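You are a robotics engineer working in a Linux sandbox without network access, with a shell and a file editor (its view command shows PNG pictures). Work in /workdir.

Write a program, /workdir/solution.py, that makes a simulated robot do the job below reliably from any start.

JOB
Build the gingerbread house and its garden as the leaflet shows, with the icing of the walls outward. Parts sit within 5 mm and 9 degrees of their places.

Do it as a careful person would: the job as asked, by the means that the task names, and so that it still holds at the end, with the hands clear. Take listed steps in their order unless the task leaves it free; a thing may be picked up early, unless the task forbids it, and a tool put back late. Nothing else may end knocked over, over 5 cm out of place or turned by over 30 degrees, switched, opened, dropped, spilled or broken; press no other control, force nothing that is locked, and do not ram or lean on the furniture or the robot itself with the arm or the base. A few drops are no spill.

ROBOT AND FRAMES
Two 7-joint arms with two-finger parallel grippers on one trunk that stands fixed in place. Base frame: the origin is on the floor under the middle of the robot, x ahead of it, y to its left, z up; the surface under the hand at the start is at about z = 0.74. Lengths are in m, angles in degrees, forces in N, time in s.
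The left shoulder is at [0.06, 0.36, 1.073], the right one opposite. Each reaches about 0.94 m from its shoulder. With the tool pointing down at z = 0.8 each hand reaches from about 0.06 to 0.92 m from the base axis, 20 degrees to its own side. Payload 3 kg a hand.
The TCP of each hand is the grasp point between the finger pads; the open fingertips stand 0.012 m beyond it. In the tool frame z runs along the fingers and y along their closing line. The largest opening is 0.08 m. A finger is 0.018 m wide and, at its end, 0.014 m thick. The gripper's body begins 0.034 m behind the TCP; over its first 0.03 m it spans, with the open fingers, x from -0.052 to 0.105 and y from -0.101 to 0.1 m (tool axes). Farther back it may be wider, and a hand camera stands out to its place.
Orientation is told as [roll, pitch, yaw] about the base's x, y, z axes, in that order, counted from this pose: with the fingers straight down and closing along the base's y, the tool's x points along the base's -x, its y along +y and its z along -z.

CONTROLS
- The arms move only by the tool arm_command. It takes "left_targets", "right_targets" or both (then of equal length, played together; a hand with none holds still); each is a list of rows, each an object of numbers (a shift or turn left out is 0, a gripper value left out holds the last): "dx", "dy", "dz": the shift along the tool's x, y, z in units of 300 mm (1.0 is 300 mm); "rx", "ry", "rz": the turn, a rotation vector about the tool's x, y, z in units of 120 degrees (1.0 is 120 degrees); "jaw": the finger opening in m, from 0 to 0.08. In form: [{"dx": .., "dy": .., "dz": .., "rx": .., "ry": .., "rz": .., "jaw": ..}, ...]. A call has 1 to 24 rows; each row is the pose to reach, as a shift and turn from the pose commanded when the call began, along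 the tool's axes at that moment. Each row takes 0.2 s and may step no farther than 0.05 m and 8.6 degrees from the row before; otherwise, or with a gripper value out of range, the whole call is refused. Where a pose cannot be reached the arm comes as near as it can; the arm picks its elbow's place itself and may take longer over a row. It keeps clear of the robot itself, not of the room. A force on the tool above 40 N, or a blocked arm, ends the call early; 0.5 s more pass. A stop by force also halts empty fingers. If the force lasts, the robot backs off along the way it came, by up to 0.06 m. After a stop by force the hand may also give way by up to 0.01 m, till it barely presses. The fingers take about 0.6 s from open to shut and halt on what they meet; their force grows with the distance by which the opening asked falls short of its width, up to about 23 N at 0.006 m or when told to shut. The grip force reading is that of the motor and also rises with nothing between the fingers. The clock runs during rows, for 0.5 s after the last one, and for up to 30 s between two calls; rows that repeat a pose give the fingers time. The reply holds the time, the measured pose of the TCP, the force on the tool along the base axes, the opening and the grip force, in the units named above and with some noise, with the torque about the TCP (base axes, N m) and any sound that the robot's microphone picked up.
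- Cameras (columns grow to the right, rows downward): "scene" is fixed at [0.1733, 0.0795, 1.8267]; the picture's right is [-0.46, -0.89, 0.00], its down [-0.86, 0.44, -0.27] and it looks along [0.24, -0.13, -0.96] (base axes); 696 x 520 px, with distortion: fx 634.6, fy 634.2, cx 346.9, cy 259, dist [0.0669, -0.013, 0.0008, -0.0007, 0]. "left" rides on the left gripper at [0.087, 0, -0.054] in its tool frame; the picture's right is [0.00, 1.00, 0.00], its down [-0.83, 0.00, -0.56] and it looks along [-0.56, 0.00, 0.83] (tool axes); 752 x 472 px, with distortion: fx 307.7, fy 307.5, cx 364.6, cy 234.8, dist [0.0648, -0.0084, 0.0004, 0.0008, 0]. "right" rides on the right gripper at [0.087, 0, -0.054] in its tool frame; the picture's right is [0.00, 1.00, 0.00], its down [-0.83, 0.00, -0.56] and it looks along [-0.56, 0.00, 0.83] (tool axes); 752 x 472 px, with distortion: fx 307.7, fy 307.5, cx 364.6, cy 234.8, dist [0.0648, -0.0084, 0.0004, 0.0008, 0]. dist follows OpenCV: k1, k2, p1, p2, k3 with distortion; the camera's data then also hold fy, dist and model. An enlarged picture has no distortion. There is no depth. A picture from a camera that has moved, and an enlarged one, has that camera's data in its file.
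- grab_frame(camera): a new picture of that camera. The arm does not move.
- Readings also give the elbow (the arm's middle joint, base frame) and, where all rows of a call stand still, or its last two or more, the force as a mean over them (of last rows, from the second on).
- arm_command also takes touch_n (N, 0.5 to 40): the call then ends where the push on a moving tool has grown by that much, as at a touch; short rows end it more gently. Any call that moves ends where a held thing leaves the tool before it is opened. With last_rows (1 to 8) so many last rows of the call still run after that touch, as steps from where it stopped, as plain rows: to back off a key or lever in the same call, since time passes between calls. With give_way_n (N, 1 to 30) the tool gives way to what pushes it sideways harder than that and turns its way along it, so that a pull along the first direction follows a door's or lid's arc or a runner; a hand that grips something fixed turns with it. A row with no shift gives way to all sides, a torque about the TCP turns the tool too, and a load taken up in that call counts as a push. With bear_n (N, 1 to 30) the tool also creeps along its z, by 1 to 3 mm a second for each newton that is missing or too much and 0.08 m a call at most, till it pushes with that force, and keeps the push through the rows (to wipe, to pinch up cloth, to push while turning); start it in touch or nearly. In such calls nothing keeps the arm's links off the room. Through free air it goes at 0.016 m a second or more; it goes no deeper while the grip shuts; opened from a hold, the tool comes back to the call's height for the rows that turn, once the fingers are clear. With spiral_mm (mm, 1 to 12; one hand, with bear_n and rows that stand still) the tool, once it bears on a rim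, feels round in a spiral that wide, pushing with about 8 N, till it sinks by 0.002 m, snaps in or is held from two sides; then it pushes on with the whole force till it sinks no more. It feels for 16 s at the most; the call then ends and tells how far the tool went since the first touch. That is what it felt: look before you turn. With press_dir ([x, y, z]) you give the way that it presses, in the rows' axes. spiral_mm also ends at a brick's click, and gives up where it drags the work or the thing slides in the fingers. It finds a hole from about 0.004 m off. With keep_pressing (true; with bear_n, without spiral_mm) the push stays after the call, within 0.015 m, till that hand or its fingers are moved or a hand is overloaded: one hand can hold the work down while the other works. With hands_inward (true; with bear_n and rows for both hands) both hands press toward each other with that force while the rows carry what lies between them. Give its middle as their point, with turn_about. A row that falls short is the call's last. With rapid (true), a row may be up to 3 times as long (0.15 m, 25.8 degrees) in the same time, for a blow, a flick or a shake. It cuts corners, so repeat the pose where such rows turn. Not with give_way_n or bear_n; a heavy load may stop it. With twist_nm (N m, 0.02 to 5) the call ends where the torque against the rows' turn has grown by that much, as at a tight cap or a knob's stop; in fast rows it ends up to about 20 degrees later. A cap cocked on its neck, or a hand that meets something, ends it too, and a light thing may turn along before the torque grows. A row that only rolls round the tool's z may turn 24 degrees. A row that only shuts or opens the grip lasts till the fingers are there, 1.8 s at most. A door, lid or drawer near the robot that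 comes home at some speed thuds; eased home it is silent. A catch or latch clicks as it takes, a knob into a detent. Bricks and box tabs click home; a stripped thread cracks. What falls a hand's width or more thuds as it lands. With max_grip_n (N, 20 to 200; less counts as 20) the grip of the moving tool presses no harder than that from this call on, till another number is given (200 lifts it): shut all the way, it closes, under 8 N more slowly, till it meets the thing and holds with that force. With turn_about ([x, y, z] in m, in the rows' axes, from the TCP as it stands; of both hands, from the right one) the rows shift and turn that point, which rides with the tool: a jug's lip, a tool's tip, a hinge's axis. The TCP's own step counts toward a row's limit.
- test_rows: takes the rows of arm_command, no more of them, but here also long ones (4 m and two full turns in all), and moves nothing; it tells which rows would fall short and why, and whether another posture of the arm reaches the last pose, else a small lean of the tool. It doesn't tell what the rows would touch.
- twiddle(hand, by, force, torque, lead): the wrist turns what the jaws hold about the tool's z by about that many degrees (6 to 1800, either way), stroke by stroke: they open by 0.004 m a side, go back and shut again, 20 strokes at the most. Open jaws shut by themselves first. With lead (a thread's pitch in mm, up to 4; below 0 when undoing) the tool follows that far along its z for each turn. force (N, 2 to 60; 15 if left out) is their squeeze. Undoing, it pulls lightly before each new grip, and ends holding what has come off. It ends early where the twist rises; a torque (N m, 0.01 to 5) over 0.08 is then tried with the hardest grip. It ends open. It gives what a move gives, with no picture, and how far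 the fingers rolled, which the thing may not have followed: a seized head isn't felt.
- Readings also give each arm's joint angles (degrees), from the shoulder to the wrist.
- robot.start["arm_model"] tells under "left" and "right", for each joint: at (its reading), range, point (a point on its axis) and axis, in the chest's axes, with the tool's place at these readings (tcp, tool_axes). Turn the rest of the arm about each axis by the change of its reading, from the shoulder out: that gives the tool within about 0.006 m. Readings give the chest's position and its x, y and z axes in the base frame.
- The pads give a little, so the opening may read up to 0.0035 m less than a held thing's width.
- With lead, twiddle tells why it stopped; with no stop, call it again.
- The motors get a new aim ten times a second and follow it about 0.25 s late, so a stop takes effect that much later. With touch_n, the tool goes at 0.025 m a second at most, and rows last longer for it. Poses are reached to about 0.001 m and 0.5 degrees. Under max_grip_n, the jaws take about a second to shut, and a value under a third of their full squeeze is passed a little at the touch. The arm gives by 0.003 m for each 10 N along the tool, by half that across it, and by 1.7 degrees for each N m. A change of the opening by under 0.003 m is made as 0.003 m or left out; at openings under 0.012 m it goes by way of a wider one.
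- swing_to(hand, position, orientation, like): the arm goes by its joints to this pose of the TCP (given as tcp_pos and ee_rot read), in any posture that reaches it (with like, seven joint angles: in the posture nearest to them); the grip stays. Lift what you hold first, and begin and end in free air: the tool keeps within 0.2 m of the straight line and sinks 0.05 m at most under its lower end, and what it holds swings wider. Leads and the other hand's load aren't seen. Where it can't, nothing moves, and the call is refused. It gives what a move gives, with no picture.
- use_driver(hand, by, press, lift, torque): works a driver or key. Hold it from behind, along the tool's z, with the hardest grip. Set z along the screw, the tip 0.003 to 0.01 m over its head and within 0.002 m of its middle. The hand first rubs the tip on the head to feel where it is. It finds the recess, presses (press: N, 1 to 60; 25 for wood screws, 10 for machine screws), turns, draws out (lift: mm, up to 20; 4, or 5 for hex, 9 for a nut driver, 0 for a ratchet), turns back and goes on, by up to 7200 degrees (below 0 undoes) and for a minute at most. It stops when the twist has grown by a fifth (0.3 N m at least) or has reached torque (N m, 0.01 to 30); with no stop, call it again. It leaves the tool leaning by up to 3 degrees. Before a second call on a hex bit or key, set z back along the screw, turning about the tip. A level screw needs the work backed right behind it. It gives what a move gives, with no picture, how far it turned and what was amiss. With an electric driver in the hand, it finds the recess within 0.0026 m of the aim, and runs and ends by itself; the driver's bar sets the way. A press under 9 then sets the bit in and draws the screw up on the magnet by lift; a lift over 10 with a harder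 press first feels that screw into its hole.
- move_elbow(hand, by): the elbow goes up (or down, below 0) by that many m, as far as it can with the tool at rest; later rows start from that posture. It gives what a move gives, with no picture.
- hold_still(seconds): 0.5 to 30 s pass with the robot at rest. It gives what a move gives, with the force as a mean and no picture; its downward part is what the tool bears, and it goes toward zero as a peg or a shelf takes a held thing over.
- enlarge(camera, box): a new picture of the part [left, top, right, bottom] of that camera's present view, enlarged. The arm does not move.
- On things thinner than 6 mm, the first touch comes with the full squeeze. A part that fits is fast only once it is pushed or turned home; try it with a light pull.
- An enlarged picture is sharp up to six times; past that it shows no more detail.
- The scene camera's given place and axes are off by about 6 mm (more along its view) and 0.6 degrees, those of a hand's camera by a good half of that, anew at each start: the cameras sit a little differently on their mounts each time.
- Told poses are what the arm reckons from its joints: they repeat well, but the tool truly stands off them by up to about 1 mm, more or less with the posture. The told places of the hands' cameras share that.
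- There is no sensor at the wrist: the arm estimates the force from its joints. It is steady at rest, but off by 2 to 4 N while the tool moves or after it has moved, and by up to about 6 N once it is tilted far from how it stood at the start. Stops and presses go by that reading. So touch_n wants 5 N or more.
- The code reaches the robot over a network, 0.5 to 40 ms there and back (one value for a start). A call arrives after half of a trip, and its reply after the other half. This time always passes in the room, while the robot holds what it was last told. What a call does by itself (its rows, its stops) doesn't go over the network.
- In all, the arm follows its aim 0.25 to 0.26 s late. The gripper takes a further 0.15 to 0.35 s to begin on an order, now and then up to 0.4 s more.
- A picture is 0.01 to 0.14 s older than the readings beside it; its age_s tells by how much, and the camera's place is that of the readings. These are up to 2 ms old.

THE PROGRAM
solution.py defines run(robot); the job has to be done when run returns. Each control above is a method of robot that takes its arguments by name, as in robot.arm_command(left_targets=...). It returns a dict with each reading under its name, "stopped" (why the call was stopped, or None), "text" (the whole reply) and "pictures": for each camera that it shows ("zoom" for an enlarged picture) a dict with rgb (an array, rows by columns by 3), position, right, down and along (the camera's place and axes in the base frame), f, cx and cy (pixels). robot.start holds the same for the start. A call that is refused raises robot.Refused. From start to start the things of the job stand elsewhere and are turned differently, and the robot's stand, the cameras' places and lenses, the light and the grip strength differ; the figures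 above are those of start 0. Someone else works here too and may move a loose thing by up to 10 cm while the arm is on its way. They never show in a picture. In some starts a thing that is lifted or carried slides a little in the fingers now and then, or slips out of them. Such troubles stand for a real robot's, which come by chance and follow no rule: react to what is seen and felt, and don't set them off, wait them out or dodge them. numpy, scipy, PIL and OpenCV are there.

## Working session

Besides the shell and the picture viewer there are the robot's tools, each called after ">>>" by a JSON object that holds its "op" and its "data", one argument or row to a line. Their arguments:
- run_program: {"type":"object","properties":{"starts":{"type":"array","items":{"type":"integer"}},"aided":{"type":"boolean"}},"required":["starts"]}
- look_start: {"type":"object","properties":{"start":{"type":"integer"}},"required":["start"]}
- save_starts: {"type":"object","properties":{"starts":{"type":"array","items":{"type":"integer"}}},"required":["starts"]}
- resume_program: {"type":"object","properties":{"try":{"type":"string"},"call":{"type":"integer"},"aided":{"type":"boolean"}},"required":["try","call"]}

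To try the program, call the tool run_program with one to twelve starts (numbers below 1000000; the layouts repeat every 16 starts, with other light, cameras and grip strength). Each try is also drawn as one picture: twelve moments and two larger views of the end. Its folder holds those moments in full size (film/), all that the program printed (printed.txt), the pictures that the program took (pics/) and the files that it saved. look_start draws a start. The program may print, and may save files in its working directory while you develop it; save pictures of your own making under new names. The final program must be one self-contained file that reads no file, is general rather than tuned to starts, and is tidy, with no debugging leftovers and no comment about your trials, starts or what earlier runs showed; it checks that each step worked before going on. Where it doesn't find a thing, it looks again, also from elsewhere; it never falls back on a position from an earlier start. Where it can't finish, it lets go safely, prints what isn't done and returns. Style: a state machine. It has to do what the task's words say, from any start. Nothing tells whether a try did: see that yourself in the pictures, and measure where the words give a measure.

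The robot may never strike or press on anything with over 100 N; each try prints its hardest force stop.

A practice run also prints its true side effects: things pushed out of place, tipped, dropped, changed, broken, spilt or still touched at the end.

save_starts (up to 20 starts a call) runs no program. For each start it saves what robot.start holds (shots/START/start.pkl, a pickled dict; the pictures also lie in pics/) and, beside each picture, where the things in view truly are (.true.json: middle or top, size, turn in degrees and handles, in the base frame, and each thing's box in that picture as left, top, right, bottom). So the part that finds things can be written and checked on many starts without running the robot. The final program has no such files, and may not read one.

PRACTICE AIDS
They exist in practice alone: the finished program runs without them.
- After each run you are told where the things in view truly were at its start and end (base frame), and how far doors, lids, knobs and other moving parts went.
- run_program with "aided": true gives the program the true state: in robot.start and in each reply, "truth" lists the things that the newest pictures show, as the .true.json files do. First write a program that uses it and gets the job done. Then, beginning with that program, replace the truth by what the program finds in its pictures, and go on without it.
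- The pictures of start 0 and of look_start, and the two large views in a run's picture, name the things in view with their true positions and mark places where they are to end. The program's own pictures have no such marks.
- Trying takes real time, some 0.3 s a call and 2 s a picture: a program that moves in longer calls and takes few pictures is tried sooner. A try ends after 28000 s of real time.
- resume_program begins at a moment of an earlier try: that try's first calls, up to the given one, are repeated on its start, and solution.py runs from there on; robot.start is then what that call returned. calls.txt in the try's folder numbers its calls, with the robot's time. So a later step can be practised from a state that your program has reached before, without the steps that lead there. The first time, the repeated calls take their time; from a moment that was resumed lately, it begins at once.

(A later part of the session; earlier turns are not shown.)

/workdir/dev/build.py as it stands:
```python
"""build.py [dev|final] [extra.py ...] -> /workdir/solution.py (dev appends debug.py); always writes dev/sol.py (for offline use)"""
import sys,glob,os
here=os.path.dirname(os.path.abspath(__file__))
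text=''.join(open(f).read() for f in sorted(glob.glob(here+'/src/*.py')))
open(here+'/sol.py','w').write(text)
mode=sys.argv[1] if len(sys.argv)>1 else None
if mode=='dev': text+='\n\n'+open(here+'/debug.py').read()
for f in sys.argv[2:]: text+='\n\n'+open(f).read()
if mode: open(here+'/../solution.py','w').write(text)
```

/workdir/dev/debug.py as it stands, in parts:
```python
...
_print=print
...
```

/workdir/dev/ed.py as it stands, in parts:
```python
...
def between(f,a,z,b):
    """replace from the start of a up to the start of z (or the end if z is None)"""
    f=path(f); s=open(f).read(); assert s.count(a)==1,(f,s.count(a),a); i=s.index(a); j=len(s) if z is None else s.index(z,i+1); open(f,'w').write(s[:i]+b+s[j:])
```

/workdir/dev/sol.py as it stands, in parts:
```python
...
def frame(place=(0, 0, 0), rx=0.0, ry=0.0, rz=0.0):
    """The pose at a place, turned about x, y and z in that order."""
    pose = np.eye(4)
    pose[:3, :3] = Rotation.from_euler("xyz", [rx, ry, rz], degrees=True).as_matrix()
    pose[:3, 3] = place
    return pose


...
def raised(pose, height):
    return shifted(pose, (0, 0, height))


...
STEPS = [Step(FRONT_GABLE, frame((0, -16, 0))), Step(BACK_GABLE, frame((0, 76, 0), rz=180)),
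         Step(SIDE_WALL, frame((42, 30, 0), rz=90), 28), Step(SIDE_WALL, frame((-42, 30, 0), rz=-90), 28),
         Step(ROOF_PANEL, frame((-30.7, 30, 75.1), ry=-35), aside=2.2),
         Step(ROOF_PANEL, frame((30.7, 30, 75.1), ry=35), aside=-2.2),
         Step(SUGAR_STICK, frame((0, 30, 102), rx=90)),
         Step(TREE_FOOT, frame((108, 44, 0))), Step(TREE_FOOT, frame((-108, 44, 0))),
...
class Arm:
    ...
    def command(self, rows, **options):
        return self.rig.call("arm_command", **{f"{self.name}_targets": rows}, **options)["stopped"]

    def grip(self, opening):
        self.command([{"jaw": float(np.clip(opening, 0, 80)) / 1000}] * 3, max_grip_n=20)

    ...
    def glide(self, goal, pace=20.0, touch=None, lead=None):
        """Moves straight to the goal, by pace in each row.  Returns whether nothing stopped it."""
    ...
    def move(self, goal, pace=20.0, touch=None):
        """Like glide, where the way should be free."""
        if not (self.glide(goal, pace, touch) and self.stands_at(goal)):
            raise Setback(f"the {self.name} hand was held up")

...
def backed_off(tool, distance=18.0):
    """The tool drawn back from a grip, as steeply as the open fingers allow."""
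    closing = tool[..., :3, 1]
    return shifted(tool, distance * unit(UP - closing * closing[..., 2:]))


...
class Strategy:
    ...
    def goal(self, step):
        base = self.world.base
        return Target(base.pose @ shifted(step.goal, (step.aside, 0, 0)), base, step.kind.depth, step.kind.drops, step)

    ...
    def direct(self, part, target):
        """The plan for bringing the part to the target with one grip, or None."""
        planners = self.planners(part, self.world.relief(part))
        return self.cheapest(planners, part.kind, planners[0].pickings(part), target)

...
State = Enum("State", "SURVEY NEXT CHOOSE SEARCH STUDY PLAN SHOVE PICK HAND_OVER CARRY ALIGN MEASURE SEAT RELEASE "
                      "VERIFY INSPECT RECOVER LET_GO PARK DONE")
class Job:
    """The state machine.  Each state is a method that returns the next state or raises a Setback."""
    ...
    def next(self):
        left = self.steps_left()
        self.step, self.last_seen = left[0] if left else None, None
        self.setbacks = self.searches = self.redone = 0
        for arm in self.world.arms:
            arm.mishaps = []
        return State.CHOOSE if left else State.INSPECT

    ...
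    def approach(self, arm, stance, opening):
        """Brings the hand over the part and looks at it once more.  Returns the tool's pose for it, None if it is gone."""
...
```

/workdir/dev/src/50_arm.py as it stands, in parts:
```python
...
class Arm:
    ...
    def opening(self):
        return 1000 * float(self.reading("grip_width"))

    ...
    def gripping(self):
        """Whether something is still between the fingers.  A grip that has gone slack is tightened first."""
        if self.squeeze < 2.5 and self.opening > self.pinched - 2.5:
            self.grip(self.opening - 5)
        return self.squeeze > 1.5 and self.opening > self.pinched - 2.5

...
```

>>> {"op": "run_program", "data": {
  "starts": [86,80,82],
  "aided": true
}}

```text
start 86: the program ran to its end; ended at 646 s after 467 calls; force stops 0; side effects: none; picture: runs/036_start86/film.png
truly, at the start (base frame, m): iced house base middle [0.584, -0.016, 0.75], turned -91.0 degrees; back gable middle [0.654, 0.319, 0.798], turned -88.0 degrees; front gable middle [0.602, 0.233, 0.798], turned -88.0 degrees; side wall middle [0.544, 0.326, 0.781], turned -88.0 degrees; side wall middle [0.548, 0.22, 0.781], turned -88.0 degrees; lower tree half middle [0.489, 0.324, 0.783], turned -88.0 degrees; gingerbread fence middle [0.434, 0.322, 0.767], turned -88.0 degrees; lower tree half middle [0.493, 0.218, 0.783], turned -88.0 degrees; gingerbread fence middle [0.438, 0.216, 0.767], turned -88.0 degrees; upper tree half middle [0.658, 0.207, 0.782], turned -88.0 degrees; roof panel middle [0.616, -0.272, 0.769], turned -89.0 degrees; candy cane middle [0.477, -0.259, 0.782], turned -89.0 degrees; upper tree half middle [0.598, 0.345, 0.782], turned -88.0 degrees; roof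 panel middle [0.663, -0.387, 0.769], turned 150.0 degrees; candy cane middle [0.479, -0.395, 0.782], turned -89.0 degrees; sugar stick middle [0.526, -0.325, 0.765], turned -89.0 degrees
truly, at the end (base frame, m): iced house base middle [0.584, -0.016, 0.75], turned -91.0 degrees; back gable middle [0.655, 0.32, 0.798], turned -88.0 degrees; front gable middle [0.602, 0.233, 0.798], turned -88.0 degrees; side wall middle [0.545, 0.327, 0.781], turned -88.0 degrees; side wall middle [0.548, 0.22, 0.781], turned -88.0 degrees; lower tree half middle [0.49, 0.325, 0.783], turned -88.0 degrees; gingerbread fence middle [0.435, 0.322, 0.767], turned -88.0 degrees; lower tree half middle [0.492, 0.219, 0.783], turned -88.0 degrees; gingerbread fence middle [0.438, 0.217, 0.767], turned -88.0 degrees; upper tree half middle [0.658, 0.208, 0.782], turned -88.0 degrees; roof panel middle [0.615, -0.272, 0.769], turned -89.0 degrees; candy cane middle [0.479, -0.259, 0.782], turned -84.0 degrees; upper tree half middle [0.597, 0.345, 0.782], turned -88.0 degrees; roof panel middle [0.663, -0.387, 0.769], turned 150.0 degrees; candy cane middle [0.48, -0.395, 0.782], turned -83.0 degrees; sugar stick middle [0.526, -0.325, 0.765], turned -89.0 degrees
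5.3 front 6.3/7 6.3/6 6.3/7 6.3/8 6.3/7 6.3/8 6.3/7 6.3/7 6.3/8 6.3/7
5.7 back  5.9/29 5.3/35 5.9/5 5.0/37 5.9/0 5.9/0 6.3/0 6.3/0 5.6/4 5.9/2
6.1 upper 7.6/9 6.3/29 5.6/34 6.3/4 5.6/34 6.3/5 5.6/36 6.9/0 6.6/3 6.9/0
5.3 upper 5.6/28 5.9/5 5.9/8 4.6/35 5.6/0 5.6/2 5.6/2 5.6/1 5.6/1 5.6/2
5.7 side  7.3/10 7.3/11 7.3/12 7.3/12 7.3/11 7.3/12 7.3/12 7.3/12 7.3/11 7.3/11
6.1 lower 11.2/0 6.6/1 7.3/0 6.6/2 6.9/0 6.6/1 6.9/0 6.6/2 6.9/0 6.6/2
5.3 lower 7.6/11 7.6/11 7.6/12 7.6/11 7.6/11 7.6/11 7.6/12 7.6/11 7.6/11 7.6/11
5.7 fence 7.3/11 7.3/11 7.3/11 7.3/12 7.3/12 7.3/11 7.3/11 7.6/12 7.6/10 7.3/11
6.1 fence 11.2/1 5.3/33 6.6/0 6.3/4 6.6/0 5.9/2 5.9/1 6.3/0 6.6/0 6.9/0
7.1 candy 9.2/27 9.2/14 9.6/12 9.6/11 9.2/11 9.6/11 9.2/10 9.2/11 9.6/11 9.6/11
7.5 candy 9.6/11 9.6/12 9.6/11 9.6/11 9.6/11 9.6/11 9.6/10 9.6/11 9.6/10 9.6/11

start 80: the program ran to its end; ended at 646 s after 468 calls; force stops 0; side effects: none; picture: runs/036_start80/film.png
truly, at the start (base frame, m): iced house base middle [0.47, -0.006, 0.75], turned -88.0 degrees; back gable middle [0.596, 0.32, 0.798], turned -90.0 degrees; front gable middle [0.54, 0.237, 0.798], turned -90.0 degrees; side wall middle [0.486, 0.332, 0.781], turned -90.0 degrees; side wall middle [0.485, 0.226, 0.781], turned -90.0 degrees; lower tree half middle [0.431, 0.333, 0.783], turned -90.0 degrees; gingerbread fence middle [0.376, 0.333, 0.767], turned -90.0 degrees; lower tree half middle [0.43, 0.227, 0.783], turned -90.0 degrees; gingerbread fence middle [0.375, 0.227, 0.767], turned -90.0 degrees; upper tree half middle [0.595, 0.208, 0.782], turned -90.0 degrees; roof panel middle [0.567, -0.263, 0.769], turned -90.0 degrees; candy cane middle [0.429, -0.248, 0.782], turned -90.0 degrees; upper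 tree half middle [0.541, 0.349, 0.782], turned -90.0 degrees; roof panel middle [0.599, -0.389, 0.769], turned 169.0 degrees; candy cane middle [0.429, -0.384, 0.782], turned -90.0 degrees; sugar stick middle [0.47, -0.175, 0.747], turned 4.0 degrees
truly, at the end (base frame, m): iced house base middle [0.47, -0.006, 0.75], turned -88.0 degrees; back gable middle [0.597, 0.321, 0.798], turned -90.0 degrees; front gable middle [0.541, 0.237, 0.798], turned -90.0 degrees; side wall middle [0.488, 0.333, 0.781], turned -90.0 degrees; side wall middle [0.486, 0.226, 0.781], turned -91.0 degrees; lower tree half middle [0.433, 0.333, 0.783], turned -90.0 degrees; gingerbread fence middle [0.377, 0.333, 0.767], turned -91.0 degrees; lower tree half middle [0.431, 0.226, 0.783], turned -90.0 degrees; gingerbread fence middle [0.377, 0.227, 0.767], turned -91.0 degrees; upper tree half middle [0.596, 0.209, 0.782], turned -90.0 degrees; roof panel middle [0.567, -0.263, 0.769], turned -90.0 degrees; candy cane middle [0.43, -0.248, 0.782], turned -86.0 degrees; upper tree half middle [0.542, 0.349, 0.782], turned -90.0 degrees; roof panel middle [0.599, -0.389, 0.769], turned 169.0 degrees; candy cane middle [0.43, -0.384, 0.782], turned -87.0 degrees; sugar stick middle [0.47, -0.175, 0.747], turned 4.0 degrees
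5.3 front 7.4/12 7.4/10 7.4/10 7.4/10 7.4/10 7.4/10 7.4/10 7.4/10 7.4/10 7.4/10
5.7 back  7.4/10 7.4/10 7.4/10 7.4/11 7.4/10 7.4/10 7.4/10 7.4/10 7.4/10 7.4/10
6.1 upper 6.3/26 5.9/30 6.7/4 5.6/30 6.3/4 5.6/31 6.7/0 6.7/3 7.0/0 6.3/2
5.3 upper 7.4/10 7.4/10 7.4/11 7.4/10 7.4/10 7.4/10 7.4/10 7.4/11 7.4/11 7.4/10
5.7 side  6.7/27 7.0/8 7.0/4 6.3/31 6.3/30 6.3/32 6.3/32 6.3/29 6.3/33 6.3/32
6.1 lower 7.8/5 7.8/9 7.4/10 7.4/10 7.4/10 7.4/10 7.4/10 7.4/10 6.3/26 5.6/32
5.3 lower 7.8/8 7.4/10 7.4/10 7.4/10 7.4/10 7.4/10 7.4/10 7.4/10 7.4/10 7.4/10
5.7 fence 7.4/10 7.4/10 7.4/10 7.4/10 7.4/10 7.4/10 7.4/10 7.4/10 7.4/10 7.4/10
6.1 fence 6.7/27 11.5/0 5.9/33 6.7/3 6.7/6 6.7/5 6.7/5 7.0/0 6.7/3 6.7/4
7.1 candy 9.6/12 9.6/10 9.6/10 9.6/11 9.6/10 9.6/10 9.6/10 9.6/10 9.6/10 9.6/10
7.5 candy 9.6/9 9.6/10 9.6/10 9.6/10 9.2/10 9.6/11 9.6/10 9.6/10 9.6/10 9.6/10

start 82: the program ran to its end; ended at 643 s after 466 calls; force stops 0; side effects: none; picture: runs/036_start82/film.png
truly, at the start (base frame, m): iced house base middle [0.565, -0.07, 0.75], turned -90.0 degrees; back gable middle [0.667, 0.257, 0.798], turned -92.0 degrees; front gable middle [0.609, 0.175, 0.798], turned -92.0 degrees; side wall middle [0.557, 0.271, 0.781], turned -92.0 degrees; side wall middle [0.554, 0.166, 0.781], turned -92.0 degrees; lower tree half middle [0.502, 0.273, 0.783], turned -92.0 degrees; gingerbread fence middle [0.447, 0.275, 0.767], turned -92.0 degrees; lower tree half middle [0.499, 0.167, 0.783], turned -92.0 degrees; gingerbread fence middle [0.444, 0.169, 0.767], turned -92.0 degrees; upper tree half middle [0.663, 0.145, 0.782], turned -92.0 degrees; roof panel middle [0.61, -0.32, 0.769], turned -91.0 degrees; upper tree half middle [0.612, 0.287,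 0.782], turned -92.0 degrees; roof panel middle [0.608, -0.424, 0.769], turned -91.0 degrees; candy cane middle [0.469, -0.439, 0.782], turned -91.0 degrees; sugar stick middle [0.519, -0.37, 0.765], turned -91.0 degrees; red gumdrop middle [0.592, -0.25, 0.75], turned 143.0 degrees
truly, at the end (base frame, m): iced house base middle [0.565, -0.07, 0.75], turned -90.0 degrees; back gable middle [0.667, 0.257, 0.798], turned -92.0 degrees; front gable middle [0.609, 0.175, 0.798], turned -92.0 degrees; side wall middle [0.557, 0.271, 0.781], turned -92.0 degrees; side wall middle [0.554, 0.166, 0.781], turned -92.0 degrees; lower tree half middle [0.502, 0.273, 0.783], turned -92.0 degrees; gingerbread fence middle [0.447, 0.275, 0.767], turned -92.0 degrees; lower tree half middle [0.499, 0.168, 0.783], turned -91.0 degrees; gingerbread fence middle [0.444, 0.168, 0.767], turned -92.0 degrees; upper tree half middle [0.664, 0.146, 0.782], turned -92.0 degrees; roof panel middle [0.61, -0.32, 0.769], turned -91.0 degrees; candy cane middle [0.472, -0.303, 0.782], turned -93.0 degrees; upper tree half middle [0.612, 0.286, 0.782], turned -92.0 degrees; roof panel middle [0.608, -0.424, 0.769], turned -91.0 degrees; candy cane middle [0.471, -0.439, 0.782], turned -86.0 degrees; sugar stick middle [0.519, -0.37, 0.765], turned -91.0 degrees
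5.3 front 7.7/6 7.8/6 7.7/5 7.7/5 7.7/4 7.7/4 7.7/5 7.7/4 7.7/5 7.7/5
5.7 back  7.7/5 7.7/4 7.7/5 7.7/4 7.7/5 7.7/5 7.7/5 7.7/5 7.7/5 7.7/5
6.1 upper 7.7/5 7.7/5 7.7/5 7.7/5 7.7/5 7.7/5 7.7/5 7.7/5 7.7/5 7.7/5
5.3 upper 7.7/5 7.7/5 7.7/5 7.7/5 7.7/5 7.7/5 7.7/5 7.7/5 7.7/5 7.7/5
5.7 side  7.7/5 7.8/5 7.7/4 7.7/5 7.7/5 7.7/5 7.7/5 7.7/4 7.7/5 7.7/5
6.1 lower 7.7/4 7.7/4 7.7/4 7.7/5 7.7/5 7.7/5 7.7/5 7.7/5 7.7/5 7.7/5
5.3 lower 7.7/5 7.5/16 7.7/6 7.7/5 7.7/5 7.7/5 7.7/5 7.7/5 7.7/5 7.5/16
5.7 fence 7.7/6 7.7/5 7.7/5 7.7/4 7.7/5 7.7/5 7.7/5 7.8/6 7.7/4 7.8/5
6.1 fence 7.8/5 7.8/5 7.8/4 7.7/4 7.7/4 7.8/5 7.8/4 7.8/5 7.7/4 7.7/5
7.1 candy 9.5/6 9.7/5 9.5/6 9.7/6 9.4/13 9.5/6 9.7/5 9.5/6 9.5/5 9.7/5
7.5 candy 9.7/4 9.9/5 9.7/5 9.7/5 9.7/5 9.9/5 9.7/5 9.7/4 9.7/5 9.7/5
```

```bash
cd /workdir && cat > dev/x_close.py <<'E'
def _exp(self):
    w=self.world; n=int(round(w.rig.robot.start['left_tcp_pos'][0]*1e4)); rng=np.random.default_rng(1); out={}
    def rows(*ws): return [{'jaw':x/1000} for x in ws]
    for a in w.arms: a.command(rows(0,0,0),max_grip_n=200); out[a.name]=a.squeeze; a.grip(40)
    for part in w.parts[:10]:
        step=next(s for s in STEPS if s.kind is part.kind); self.step=step; self.part=part
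        plan=self.strategy.direct(part,self.strategy.goal(step))
        if not plan or plan.hold.width>10: continue
        arm=plan.arm; ask=5.4; n+=1; limit,two=((20,0),(200,0),(200,1))[n%3]
        tool=self.approach(arm,plan.pick,22)
        arm.move(backed_off(tool),5); res=[]
        for k in range(8):
            arm.glide(tool@frame((0,rng.uniform(-1,1),0)),6,lead=backed_off(tool,4))
            if two: arm.command(rows(12.5,12.5),max_grip_n=limit)
            arm.command(rows(ask,ask,ask),max_grip_n=limit)
            res.append((arm.opening,arm.squeeze)); arm.command(rows(22,22),max_grip_n=limit)
            if res[-1][0]<6.85 or not 3<res[-1][1]<20: break
        arm.move(raised(tool,60),10)
        out.setdefault((limit,two),[]).append(f'{part.kind.name[:2]}{len(res)}:{res[-1][0]:.1f}/{res[-1][1]:.0f}')
    _print(out)
    return State.DONE
Job.next=_exp
E
python dev/build.py dev dev/x_close.py
```

```text
(no output)
```

>>> {"op": "run_program", "data": {
  "starts": [86,80,87,91],
  "aided": true
}}

```text
start 86: the program ran to its end; ended at 462 s after 326 calls; force stops 0; side effects: none; picture: runs/037_start86/film.png
truly, at the start (base frame, m): iced house base middle [0.584, -0.016, 0.75], turned -91.0 degrees; back gable middle [0.654, 0.319, 0.798], turned -88.0 degrees; front gable middle [0.602, 0.233, 0.798], turned -88.0 degrees; side wall middle [0.544, 0.326, 0.781], turned -88.0 degrees; side wall middle [0.548, 0.22, 0.781], turned -88.0 degrees; lower tree half middle [0.489, 0.324, 0.783], turned -88.0 degrees; gingerbread fence middle [0.434, 0.322, 0.767], turned -88.0 degrees; lower tree half middle [0.493, 0.218, 0.783], turned -88.0 degrees; gingerbread fence middle [0.438, 0.216, 0.767], turned -88.0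 degrees; upper tree half middle [0.658, 0.207, 0.782], turned -88.0 degrees; roof panel middle [0.616, -0.272, 0.769], turned -89.0 degrees; candy cane middle [0.477, -0.259, 0.782], turned -89.0 degrees; upper tree half middle [0.598, 0.345, 0.782], turned -88.0 degrees; roof panel middle [0.663, -0.387, 0.769], turned 150.0 degrees; candy cane middle [0.479, -0.395, 0.782], turned -89.0 degrees; sugar stick middle [0.526, -0.325, 0.765], turned -89.0 degrees
truly, at the end (base frame, m): iced house base middle [0.584, -0.016, 0.75], turned -91.0 degrees; back gable middle [0.654, 0.319, 0.798], turned -88.0 degrees; front gable middle [0.602, 0.233, 0.798], turned -88.0 degrees; side wall middle [0.545, 0.326, 0.781], turned -88.0 degrees; side wall middle [0.548, 0.22, 0.781], turned -88.0 degrees; lower tree half middle [0.488, 0.324, 0.783], turned -88.0 degrees; gingerbread fence middle [0.434, 0.322, 0.767], turned -88.0 degrees; lower tree half middle [0.493, 0.219, 0.783], turned -88.0 degrees; gingerbread fence middle [0.438, 0.217, 0.767], turned -89.0 degrees; upper tree half middle [0.658, 0.208, 0.782], turned -88.0 degrees; roof panel middle [0.616, -0.272, 0.769], turned -89.0 degrees; candy cane middle [0.477, -0.259, 0.782], turned -89.0 degrees; upper tree half middle [0.598, 0.345, 0.782], turned -88.0 degrees; roof panel middle [0.663, -0.387, 0.769], turned 150.0 degrees; candy cane middle [0.479, -0.395, 0.782], turned -89.0 degrees; sugar stick middle [0.526, -0.325, 0.765], turned -89.0 degrees
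{'left': 32.2, 'right': 34.1, (200, 1): ['fr8:7.3/11', 'up8:7.3/12', 'lo8:7.6/11'], (20, 0): ['ba8:7.3/11', 'si1:6.3/22', 'fe1:6.3/8'], (200, 0): ['up8:7.3/11', 'lo8:7.6/11', 'fe8:7.3/11']}

start 80: the program ran to its end; ended at 425 s after 306 calls; force stops 0; side effects: none; picture: runs/037_start80/film.png
truly, at the start (base frame, m): iced house base middle [0.47, -0.006, 0.75], turned -88.0 degrees; back gable middle [0.596, 0.32, 0.798], turned -90.0 degrees; front gable middle [0.54, 0.237, 0.798], turned -90.0 degrees; side wall middle [0.486, 0.332, 0.781], turned -90.0 degrees; side wall middle [0.485, 0.226, 0.781], turned -90.0 degrees; lower tree half middle [0.431, 0.333, 0.783], turned -90.0 degrees; gingerbread fence middle [0.376, 0.333, 0.767], turned -90.0 degrees; lower tree half middle [0.43, 0.227, 0.783], turned -90.0 degrees; gingerbread fence middle [0.375, 0.227, 0.767], turned -90.0 degrees; upper tree half middle [0.595, 0.208, 0.782], turned -90.0 degrees; roof panel middle [0.567, -0.263, 0.769], turned -90.0 degrees; candy cane middle [0.429, -0.248, 0.782], turned -90.0 degrees; upper tree half middle [0.541, 0.349, 0.782], turned -90.0 degrees; roof panel middle [0.599, -0.389, 0.769], turned 169.0 degrees; candy cane middle [0.429, -0.384, 0.782], turned -90.0 degrees; sugar stick middle [0.47, -0.175, 0.747], turned 4.0 degrees
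truly, at the end (base frame, m): iced house base middle [0.47, -0.006, 0.75], turned -88.0 degrees; back gable middle [0.596, 0.32, 0.798], turned -90.0 degrees; front gable middle [0.541, 0.236, 0.798], turned -91.0 degrees; side wall middle [0.487, 0.332, 0.781], turned -90.0 degrees; side wall middle [0.486, 0.226, 0.781], turned -91.0 degrees; lower tree half middle [0.432, 0.332, 0.783], turned -90.0 degrees; gingerbread fence middle [0.377, 0.333, 0.767], turned -91.0 degrees; lower tree half middle [0.431, 0.226, 0.783], turned -90.0 degrees; gingerbread fence middle [0.376, 0.227, 0.767], turned -91.0 degrees; upper tree half middle [0.595, 0.209, 0.782], turned -90.0 degrees; roof panel middle [0.567, -0.263, 0.769], turned -90.0 degrees; candy cane middle [0.429, -0.248, 0.782], turned -90.0 degrees; upper tree half middle [0.542, 0.349, 0.782], turned -90.0 degrees; roof panel middle [0.599, -0.389, 0.769], turned 169.0 degrees; candy cane middle [0.429, -0.384, 0.782], turned -90.0 degrees; sugar stick middle [0.47, -0.175, 0.747], turned 4.0 degrees
{'left': 30.6, 'right': 30.7, (200, 0): ['fr8:7.4/10', 'up8:7.4/11', 'lo8:7.4/10'], (200, 1): ['ba8:7.4/10', 'si8:7.4/10', 'fe8:7.4/10'], (20, 0): ['up1:6.7/25', 'lo1:6.7/25', 'fe1:6.7/28']}

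start 87: the program ran to its end; ended at 299 s after 190 calls; force stops 0; side effects: none; picture: runs/037_start87/film.png
truly, at the start (base frame, m): iced house base middle [0.471, -0.118, 0.75], turned -89.0 degrees; back gable middle [0.55, 0.205, 0.798], turned -94.0 degrees; front gable middle [0.488, 0.126, 0.798], turned -94.0 degrees; side wall middle [0.441, 0.225, 0.781], turned -94.0 degrees; side wall middle [0.433, 0.119, 0.781], turned -94.0 degrees; lower tree half middle [0.386, 0.229, 0.783], turned -94.0 degrees; gingerbread fence middle [0.331, 0.233, 0.767], turned -94.0 degrees; lower tree half middle [0.378, 0.123, 0.783], turned -94.0 degrees; gingerbread fence middle [0.323, 0.128, 0.767], turned -94.0 degrees; upper tree half middle [0.541, 0.094, 0.782], turned -94.0 degrees; roof panel middle [0.514, -0.376, 0.769], turned -92.0 degrees; candy cane middle [0.376, -0.357, 0.782], turned -92.0 degrees; upper tree half middle [0.497, 0.238, 0.782], turned -94.0 degrees; roof panel middle [0.586, -0.504, 0.768], turned -116.0 degrees; candy cane middle [0.371, -0.493, 0.782], turned -92.0 degrees; sugar stick middle [0.422, -0.425, 0.765], turned -92.0 degrees
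truly, at the end (base frame, m): iced house base middle [0.471, -0.118, 0.75], turned -89.0 degrees; back gable middle [0.549, 0.205, 0.798], turned -94.0 degrees; front gable middle [0.489, 0.126, 0.798], turned -94.0 degrees; side wall middle [0.441, 0.225, 0.781], turned -94.0 degrees; side wall middle [0.433, 0.119, 0.781], turned -94.0 degrees; lower tree half middle [0.386, 0.229, 0.783], turned -95.0 degrees; gingerbread fence middle [0.332, 0.233, 0.767], turned -95.0 degrees; lower tree half middle [0.377, 0.124, 0.783], turned -94.0 degrees; gingerbread fence middle [0.323, 0.128, 0.767], turned -95.0 degrees; upper tree half middle [0.54, 0.094, 0.782], turned -94.0 degrees; roof panel middle [0.514, -0.376, 0.769], turned -92.0 degrees; candy cane middle [0.376, -0.357, 0.782], turned -92.0 degrees; upper tree half middle [0.496, 0.237, 0.782], turned -94.0 degrees; roof panel middle [0.586, -0.504, 0.768], turned -116.0 degrees; candy cane middle [0.371, -0.493, 0.782], turned -92.0 degrees; sugar stick middle [0.422, -0.425, 0.765], turned -92.0 degrees
{'left': 26.4, 'right': 26.7, (200, 0): ['fr1:6.7/29', 'up1:6.2/28', 'lo1:6.7/29'], (200, 1): ['ba1:6.2/28', 'si8:7.4/10', 'fe1:6.4/28'], (20, 0): ['up1:6.7/10', 'lo1:6.7/26', 'fe1:6.2/25']}

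start 91: the program ran to its end; ended at 390 s after 272 calls; force stops 0; side effects: none; picture: runs/037_start91/film.png
truly, at the start (base frame, m): iced house base middle [0.567, -0.053, 0.75], turned 91.0 degrees; back gable middle [0.655, 0.267, 0.798], turned -90.0 degrees; front gable middle [0.6, 0.183, 0.798], turned -90.0 degrees; side wall middle [0.545, 0.278, 0.781], turned -90.0 degrees; side wall middle [0.545, 0.172, 0.781], turned -90.0 degrees; lower tree half middle [0.49, 0.278, 0.783], turned -90.0 degrees; gingerbread fence middle [0.435, 0.278, 0.767], turned -90.0 degrees; lower tree half middle [0.49, 0.172, 0.783], turned -90.0 degrees; gingerbread fence middle [0.435, 0.172, 0.767], turned -90.0 degrees; upper tree half middle [0.655, 0.155, 0.782], turned -90.0 degrees; roof panel middle [0.625, -0.291, 0.769], turned 144.0 degrees; candy cane middle [0.476, -0.306, 0.782], turned -92.0 degrees; upper tree half middle [0.6, 0.295, 0.782], turned -90.0 degrees; roof panel middle [0.611, -0.428, 0.769], turned -91.0 degrees; candy cane middle [0.473, -0.442, 0.782], turned -91.0 degrees; sugar stick middle [0.522, -0.374, 0.765], turned -91.0 degrees
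truly, at the end (base frame, m): iced house base middle [0.567, -0.053, 0.75], turned 91.0 degrees; back gable middle [0.656, 0.267, 0.798], turned -90.0 degrees; front gable middle [0.601, 0.183, 0.798], turned -90.0 degrees; side wall middle [0.545, 0.278, 0.781], turned -90.0 degrees; side wall middle [0.545, 0.172, 0.781], turned -90.0 degrees; lower tree half middle [0.491, 0.278, 0.783], turned -90.0 degrees; gingerbread fence middle [0.435, 0.278, 0.767], turned -90.0 degrees; lower tree half middle [0.491, 0.173, 0.783], turned -90.0 degrees; gingerbread fence middle [0.436, 0.172, 0.767], turned -91.0 degrees; upper tree half middle [0.655, 0.155, 0.782], turned -90.0 degrees; roof panel middle [0.625, -0.291, 0.769], turned 144.0 degrees; candy cane middle [0.476, -0.306, 0.782], turned -92.0 degrees; upper tree half middle [0.6, 0.295, 0.782], turned -90.0 degrees; roof panel middle [0.611, -0.428, 0.769], turned -91.0 degrees; candy cane middle [0.473, -0.442, 0.782], turned -91.0 degrees; sugar stick middle [0.522, -0.374, 0.765], turned -91.0 degrees
{'left': 25.7, 'right': 25.7, (20, 0): ['fr3:6.7/24', 'up1:6.7/23', 'lo2:7.0/25'], (200, 0): ['ba8:7.5/8', 'si8:7.5/8', 'fe1:6.3/23'], (200, 1): ['up8:7.5/9', 'lo3:6.5/24', 'fe8:7.5/8']}
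```

```bash
cd /workdir/dev && cat ed.py && python - <<'E'
from ed import *
between('50','    def grip(self, opening):','    def gripping(self):','''    def grip(self, opening):
        """Sets the opening.  The force limit is lifted near the shut end, where it would make the jaws hunt."""
        self.command([{"jaw": float(np.clip(opening, 0, 80)) / 1000}] * 3, max_grip_n=20 if opening > 10 else 200)

    def pinch(self, width):
        """Closes on a thing of this width just firmly enough to carry it, since the parts are soft or brittle."""
        self.grip(width - (3.7 if width > 12 else 2.45))
        if self.squeeze < (6.5 if 12 > width and self.opening > width - 0.8 else 3.5):
            self.grip(width - 6.7)
        self.pinched = self.opening

''')
E
sed -n '/def grip(self/,/def stands_at/p' src/50_arm.py; python build.py; python show.py 029_start88 147
```

```text
import glob
def path(f): return f if f.startswith('/') else glob.glob('/workdir/dev/src/'+f+'*')[0]
def sub(f,a,b):
    f=path(f); s=open(f).read(); assert s.count(a)==1,(f,s.count(a),a[:80]); open(f,'w').write(s.replace(a,b))
def between(f,a,z,b):
    """replace from the start of a up to the start of z (or the end if z is None)"""
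    f=path(f); s=open(f).read(); assert s.count(a)==1,(f,s.count(a),a); i=s.index(a); j=len(s) if z is None else s.index(z,i+1); open(f,'w').write(s[:i]+b+s[j:])
    def grip(self, opening):
        """Sets the opening.  The force limit is lifted near the shut end, where it would make the jaws hunt."""
        self.command([{"jaw": float(np.clip(opening, 0, 80)) / 1000}] * 3, max_grip_n=20 if opening > 10 else 200)

    def pinch(self, width):
        """Closes on a thing of this width just firmly enough to carry it, since the parts are soft or brittle."""
        self.grip(width - (3.7 if width > 12 else 2.45))
        if self.squeeze < (6.5 if 12 > width and self.opening > width - 0.8 else 3.5):
            self.grip(width - 6.7)
        self.pinched = self.opening

    def gripping(self):
        """Whether something is still between the fingers.  A grip that has gone slack is tightened first."""
        if self.squeeze < 2.5 and self.opening > self.pinched - 2.5:
            self.grip(self.opening - 5)
        return self.squeeze > 1.5 and self.opening > self.pinched - 2.5

    def stands_at(self, goal):
```

View /workdir/pics/a.png

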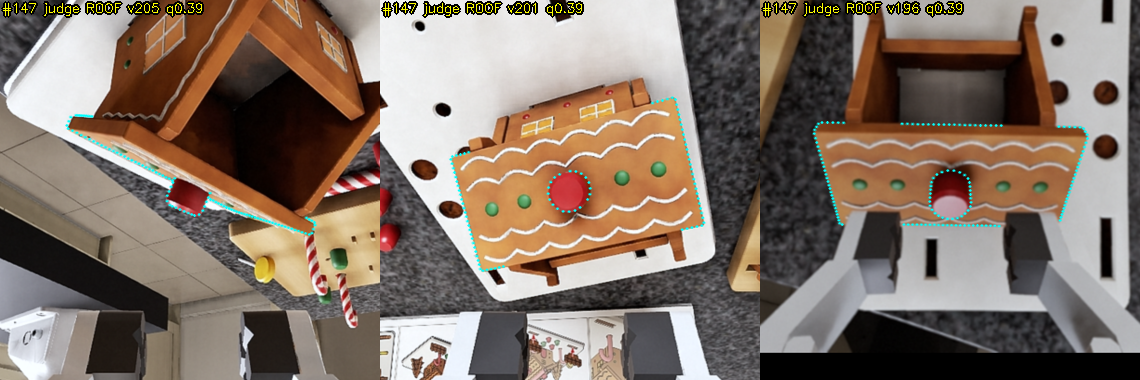

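```bash
cd /workdir && cat dev/src/30_vision.py
```

```text
# --------------------------------------------------------------------------------------- vision

def likeness(rgb, white=None):
    """How much each pixel looks like each of the seven colours, from 0 to 1.

    Unless it is told how bright white is, white is judged against the rest of its row.
    """
    hue, sat, val = np.moveaxis(cv2.cvtColor(rgb / np.float32(255), cv2.COLOR_RGB2HSV), -1, 0)
    dull = 0.33 if white else np.clip(0.75 * sat.max(-1, keepdims=True), 0.33, 0.45)
    white = white or np.maximum(rgb.min(-1).max(-1, keepdims=True), 110)
    hue = (hue + 60) % 360 - 60
    lit = ramp(val, 0.04, 0.1)
    pale = rgb.min(-1) / white
    past_red = ramp(hue - np.minimum(5 + 14 * val, 12), -2.5, 2.5)
    past_ginger = ramp(hue - 15 * sat - 12 * val, 7.5, 13)
    past_wood = ramp(hue + 30 * sat, 56, 62) * ramp(hue + 15 * sat, 42, 47)
    past_yellow = ramp(hue, 65, 85)
    return np.stack([past_red * (1 - past_ginger) * ramp(sat, 0.3, 0.5) * lit,
                     past_ginger * (1 - past_wood) * ramp(sat, 0.2, 0.32) * ramp(val, 0.08, 0.2),
                     (1 - past_red) * ramp(hue, -25, -15) * ramp(sat, 0.22, 0.42) * ramp(val, 0.08, 0.18),
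                     past_yellow * ramp(hue, 185, 165) * ramp(sat, 0.15, 0.3) * lit,
                     past_wood * (1 - past_yellow) * ramp(sat, 0.25, 0.4) * ramp(val, 0.09, 0.17),
                     ramp(pale, 0.42, 0.68) * ramp(sat, dull, dull - 0.13),
                     ramp(pale, 0.62, 0.36)], -1).astype(np.float32)


def channels(colour):
    """The seven flags of a colour, or of each of several."""
    return (np.asarray(colour)[..., None] >> np.arange(7) & 1).astype(np.float32)


def cast(origin, rays, bodies):
    """For each ray: how far it gets, which of the bodies it meets (-1 for none) and the colour there."""
    reach, which, colour = np.full(len(rays), np.inf), np.full(len(rays), -1), np.zeros(len(rays), int)
    for index, body in enumerate(bodies):
        near = np.flatnonzero(norm(np.cross(rays, body.centre - origin)) < body.shape.radius)
        if not near.size:
            continue
        start, ways = moved(inverse(body.pose), origin), rays[near] @ body.pose[:3, :3]
        for planes, paint in zip(body.shape.planes, body.shape.colours):
            enter, leave = crossing(planes, start, ways)
            hit = (enter < leave) & (enter > 10) & (enter < reach[near])
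            reach[near[hit]], which[near[hit]], colour[near[hit]] = enter[hit], index, paint
    return reach, which, colour


def crossing(planes, starts, ways):
    """Where lines enter and leave a convex piece."""
    slope = ways @ planes[:, :3].T + 1e-9
    reach = -(starts @ planes[:, :3].T + planes[:, 3]) / slope
    return np.where(slope < 0, reach, -np.inf).max(-1), np.where(slope > 0, reach, np.inf).min(-1)


Edges = namedtuple("Edges", "point seen normal pixel expected")


class Camera:
    """A camera at a pose, with the lens told in one of its pictures and the hands that may stand in its view."""

    def __init__(self, picture, pose, hands):
        self.pose, self.hands = pose, hands
        self.focus = np.array([picture["f"], picture.get("fy", picture["f"])])
        self.middle = np.array([picture["cx"], picture["cy"]]) - 0.5
        self.lens = np.array(picture.get("dist", np.zeros(5)))[:4]
        self.size = np.array(picture["rgb"].shape[1::-1])

    @property
    def origin(self):
        return self.pose[:3, 3]

    def project(self, points):
        """The pixels of points, and whether they lie in the picture."""
        local = moved(inverse(self.pose), points).astype(np.float32)
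        depth = np.maximum(local[..., 2], 1)
        x, y = np.clip(local[..., 0] / depth, -1.6, 1.6), np.clip(local[..., 1] / depth, -1.6, 1.6)
        k1, k2, p1, p2 = self.lens.astype(np.float32)
        rr = x * x + y * y
        swell = 1 + rr * (k1 + k2 * rr)
        u = (x * swell + 2 * p1 * x * y + p2 * (rr + 2 * x * x)) * self.focus[0] + self.middle[0]
        v = (y * swell + 2 * p2 * x * y + p1 * (rr + 2 * y * y)) * self.focus[1] + self.middle[1]
        inside = (u > 0) & (v > 0) & (u < self.size[0] - 1) & (v < self.size[1] - 1) & (local[..., 2] > 10)
        return np.stack([u, v], -1).astype(np.float32), inside

    def sees(self, points, scene, margin=2.0):
        """Whether each point lies in the picture with nothing before it."""
        reach = cast(self.origin, unit(points - self.origin), scene + self.hands)[0]
        return self.project(points)[1] & (reach > norm(points - self.origin) - margin)

    def outline(self, body, scene):
        """The samples of the body's rim that stand out against what lies behind them."""
        rim, turn = body.shape.rim, body.pose[:3, :3]
        facing = np.einsum("sfk,sk->sf", rim.faces, moved(inverse(body.pose), self.origin) - rim.point) > 0
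        index = np.flatnonzero(facing[:, 0] != facing[:, 1])
        points, tangents = moved(body.pose, rim.point[index]), rim.tangent[index] @ turn.T
        normals = unit(np.cross(tangents, points - self.origin))
        normals *= np.sign((normals * (rim.outward[index] @ turn.T)).sum(1))[:, None]
        depth = norm(points - self.origin)
        aside = np.maximum(0.8, 1.5 * depth / self.focus[0])[:, None] * normals
        reach, which, behind = (values.reshape(2, -1) for values in cast(
            self.origin, unit(np.vstack([points - aside, points + aside]) - self.origin), [body] + scene + self.hands))
        colour = rim.colour[index] & ~behind[1]
        good = ((which[0] == 0) & (reach[1] > depth - 4) & (colour > 0) & self.project(points)[1]
                & (np.abs((tangents * unit(points - self.origin)).sum(1)) < 0.94))
        return index[good], points[good], tangents[good], normals[good], colour[good]

    def information(self, body, scene, point):
        """What a picture would tell about the body's shift and turn at a point, as the inverse of a covariance."""
        index, points, _, normals, colour = self.outline(body, scene)
        slopes = np.c_[normals, np.radians(np.cross(points - point, normals))]
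        weight = np.where(colour == body.shape.rim.colour[index], 1, 0.4) * min(0.3, 20 / max(len(index), 1))
        return slopes.T * weight @ slopes / 0.5 ** 2


class View(Camera):
    """A camera with its picture."""

    def __init__(self, picture, pose, hands, gain):
        super().__init__(picture, pose, hands)
        self.rgb = cv2.GaussianBlur(picture["rgb"].astype(np.float32), (0, 0), 0.6) * np.float32(gain)
        self.maps = {}

    def sample(self, image, points):
        """The image at a two-dimensional array of points, and whether each lies in it."""
        pixels, inside = self.project(points)
        return cv2.remap(image, pixels, None, cv2.INTER_LINEAR), inside

    def tint(self, points):
        """The colour cast at points that should be white."""
        rgb, inside = self.sample(self.rgb, points[None])
        white = np.median(rgb[inside], 0)
        return white / white.mean()

    def cover(self, bodies, colour=-1):
        """The pixels that the bodies, or their pieces of one colour, take up."""
        mask = np.zeros(self.rgb.shape[:2], np.uint8)
        for body in bodies:
            for corners in itertools.compress(body.shape.pieces, body.shape.colours & colour):
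                pixels, inside = self.project(moved(body.pose, np.linspace(corners, corners.mean(0), 3).reshape(-1, 3)))
                if inside.any():
                    cv2.fillConvexPoly(mask, cv2.convexHull(np.int32(pixels + 0.5)), 1)
        return cv2.dilate(mask, np.ones((5, 5))) > 0

    def map(self, colour):
        """A picture of 1 where the colour is, -1 where it is not and 0 where the robot hides the view."""
        if colour not in self.maps:
            ours = np.minimum(likeness(self.rgb, 200.0) @ channels(colour), 1)
            self.maps[colour] = np.float32((2 * ours - 1) * ~self.cover(self.hands))
        return self.maps[colour]

    def edges(self, body, scene, reach):
        """Looks across the body's outline, as far as reach, for the steps where its colour ends."""
        index, points, tangents, normals, colour = self.outline(body, scene)
        if len(index) < 4:
            return None
        pixel = np.median(norm(points - self.origin)) / self.focus[0]
        step = max(0.7 * pixel, reach / 12)
        across = np.arange(-int(reach / step) - 6, int(reach / step) + 7) * step
        rgb, inside = self.sample(self.rgb, points[:, None] + across[:, None] * normals[:, None])
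        ours = np.minimum((likeness(rgb) * channels(colour)[:, None]).sum(-1), 1)
        ours = ndimage.grey_closing(ours, size=(1, int(3 / step) | 1))
        drop = ndimage.correlate1d(ours, np.array([1, 1, 1, 0, -1, -1, -1]) / 3)[:, 5:-5]
        rows = np.arange(len(index))[:, None]
        best = np.argmax(drop * (1 - 0.35 * (across[5:-5] / (reach + step)) ** 2), 1)[:, None]
        window = rgb[rows, best + np.arange(11)]
        change = unit(window[:, 1:4].mean(1) - window[:, 7:10].mean(1))
        slope = np.einsum("stk,sk->st", window[:, :-2] - window[:, 2:], change)
        peak = 2 + np.argmax(slope[:, 2:7], 1)[:, None]
        before, at, after = slope[rows, peak + (-1, 0, 1)].T
        fine = np.clip(0.5 * (before - after) / np.minimum(before - 2 * at + after, -1e-3), -1, 1)
        shift = across[(best + peak + 1)[:, 0]] + fine * step
        found = (drop[rows, best][:, 0] > 0.3) & inside[rows, best + 5][:, 0]
        seen = (points + shift[:, None] * normals)[found]
        expected = np.where(colour == body.shape.rim.colour[index], 1, 0.5).sum()
        return Edges(body.shape.rim.point[index[found]], seen, unit(np.cross(tangents[found], seen - self.origin)),
                     pixel, expected)

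    def fill(self, body, scene):
        """The share of the body's visible area that has its colour, and the share of the body that is visible.

        In glare, yellow looks like wood.
        """
        points = moved(body.pose, body.shape.core)
        _, which, colour = cast(self.origin, unit(points - self.origin), [body] + scene + self.hands)
        rgb, inside = self.sample(self.rgb, points[None])
        shown = inside[0] & (which == 0)
        ours = np.minimum((likeness(rgb, 170.0)[0] * channels(colour | WOOD * (colour == YELLOW))).sum(-1), 1)
        return ours[shown].sum() / max(shown.sum(), 1), shown.mean()

    def icing(self, wall, scene):
        """Evidence that the -y face of a wall is the iced one; below zero where it is seen to be plain."""
        points = moved(wall.pose, WALL_FACE)
        squarely = ramp(angle(self.origin - wall.centre, -wall.pose[:3, 1]), 78, 60)
        blue = self.sample(self.rgb, points[None])[0][0, self.sees(points, scene), 2]
        return squarely * (blue.size and ((blue > 1.8 * np.median(blue) + 6).sum() - 0.025 * blue.size))


Fit = namedtuple("Fit", "pose quality last support covariance")
FREE = (10, 10, 10, 20, 20, 20)
SLIDING = (10, 10, 0.01, 0.02, 0.02, 5)


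def fit(body, views, scene, spread=FREE, reaches=(5, 3, 2, 1.5), axes=None):
    """Moves the body's outline onto the edges in the views.

    spread is how far it may shift along and turn about the given axes (else its own).  The result's quality,
    from 0 to 1, tells how well all views agree with it, and last the same for the last view alone.
    """
    axes = shifted(body.pose, body.centre - body.pose[:3, 3]) if axes is None else axes
    start, count = inverse(axes) @ body.pose, len(views)
    prior = np.r_[spread, np.repeat([0.7] * (count - 1) + [0.15], 3)] ** -2.0
    state, information = np.zeros(6 + 3 * count), np.diag(prior)

    def as_seen(k):
        return Body(body.shape, axes @ shifted(twist(state[:6]), state[6 + 3 * k:9 + 3 * k]) @ start)

    def misses(k, edges):
        points = moved(as_seen(k).pose, edges.point)
        return points, ((points - edges.seen) * edges.normal).sum(1)

    found = {}
    for reach in reaches:
        found = {k: edges for k, view in enumerate(views) if (edges := view.edges(as_seen(k), scene, reach))}
        for tolerance in np.array([0.6, 0.35, 0.2, 0.2]) * reach:
            information, pull = np.diag(prior), -prior * state
            for k, edges in found.items():
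                points, miss = misses(k, edges)
                normals = edges.normal @ axes[:3, :3]
                slopes = np.zeros((len(miss), len(state)))
                slopes[:, :3] = slopes[:, 6 + 3 * k:9 + 3 * k] = normals
                slopes[:, 3:6] = np.radians(np.cross(moved(inverse(axes), points) - state[:3], normals))
                weight = 1 / (1 + (miss / max(tolerance, 0.6 * edges.pixel)) ** 2) ** 1.5
                weight *= min(1, 60 / edges.expected) / (0.15 + 0.4 * edges.pixel) ** 2
                information += slopes.T * weight @ slopes
                pull -= slopes.T * weight @ miss
            state += np.linalg.solve(information, pull)
    scores = np.zeros((count, 3))
    for k, edges in found.items():
        support = ramp(np.abs(misses(k, edges)[1]) / (0.3 + 0.7 * edges.pixel), 2, 1).sum()
        fill, shown = views[k].fill(as_seen(k), scene)
        scores[k] = *np.multiply((min(support / edges.expected, 1), support), ramp(fill, 0.1, 0.75)), shown
    quality = scores[:, 0] @ scores[:, 2] / max(scores[:, 2].sum(), 0.25)
    return Fit(axes @ twist(state[:6]) @ start, quality, scores[-1, 0], scores[:, 1].sum(), inverse(information)[:6, :6])


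def fit_either(body, views, scene, tight, loose, margin, axes=None):
    """The fit within the tight spread, unless one within the loose spread is better by the margin."""
    near = fit(body, views, scene, tight, (2.5, 1.5), axes)
    far = fit(body, views, scene, loose, (8, 5, 3, 2, 1.5), axes)
    return far if far.quality > near.quality + margin else near


def plan_view(views, colour, xs, ys, z):
    """What the views show of a colour on a level, as an array over (y, x) from -1 to 1; 0 where none sees it."""
    points = np.stack(np.broadcast_arrays(xs[None, :], ys[:, None], z), -1)
    values = np.array([view.sample(view.map(colour), points)[0] for view in views])
    return np.float32(values.sum(0) / np.maximum((values != 0).sum(0), 1))


def match_template(views, colour, z, template, area, step, yaws, count=1):
    """The best places and turns, as (score, pose), of a template on a level: a function of x and y to weights."""
    xs, ys = np.arange(*area[0], step), np.arange(*area[1], step)
    top = plan_view(views, colour, xs, ys, z)
    x, y = np.meshgrid(*[np.arange(-int(230 / step), int(230 / step) + 1) * step] * 2)
    best, turn = np.full(top.shape, -1, np.float32), np.zeros(top.shape)
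    for yaw in yaws:
        cos, sin = np.cos(np.radians(yaw)), np.sin(np.radians(yaw))
        weights = np.float32(template(cos * x + sin * y, cos * y - sin * x))
        score = cv2.filter2D(top, -1, weights / np.abs(weights).sum(), borderType=cv2.BORDER_CONSTANT)
        turn[score > best] = yaw
        best = np.maximum(best, score)
    peaks = []
    for _ in range(count):
        row, column = np.unravel_index(np.argmax(best), best.shape)
        peaks.append((best[row, column], frame((xs[column], ys[row], z), rz=turn[row, column])))
        best[np.hypot(xs - xs[column], ys[:, None] - ys[row]) < 200] = -1
    return peaks


def slab_template(shape):
    """Weights for the top of a slab: for its face, against a band round it and against its holes."""
    def weights(x, y):
        beyond = np.maximum(np.abs(x) - shape.corners[:, 0].max(), np.abs(y) - shape.corners[:, 1].max())
        result = np.select([beyond < -20, beyond < 0, beyond < 16], [0.25, 1.0, -1.0])
        for hole in shape.holes:
            (x0, y0, _), (x1, y1, _) = hole.min(0), hole.max(0)
            result[(x > x0) & (x < x1) & (y > y0) & (y < y1)] = -4
        return result
    return weights


def leaflet_template(x, y):
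    """Weights for the foot of a leaflet that leans toward +y."""
    return np.select([(np.abs(x) < 205) & (y > 0) & (y < 30), (np.abs(x) < 228) & (y > -22) & (y < 8)], [1.0, -1.0])


def calibrate(shots, base):
    """The errors of the cameras' mounts, the offsets of the arms and the pose of the base.

    Each shot is (arm number, pose of the camera as told, fit of the base in its picture).
    """
    jitter = np.diag([0.35, 0.35, 0.35, 0.06, 0.06, 0.06]) ** 2
    whiten = [np.linalg.cholesky(np.linalg.inv(2 * found.covariance + jitter)).T for _, _, found in shots]
    spread = np.array([4, 4, 5, 0.6, 0.6, 0.6] * 2 + [1.0] * 6 + [50, 50, 1.0, 20])

    def unpack(x):
        return twist(x[:12].reshape(2, 6)), x[12:18].reshape(2, 3), base @ frame(x[18:21], rz=x[21])

    def errors(x):
        mounts, shifts, pose = unpack(x)
        misses = [weight @ offset(found.pose, told @ inverse(shifted(told @ mounts[arm], shifts[arm])) @ pose)
                  for (arm, told, found), weight in zip(shots, whiten)]
        return np.concatenate(misses + [x / spread])

    return unpack(least_squares(errors, np.zeros(22), loss="soft_l1", f_scale=2.0).x)
```

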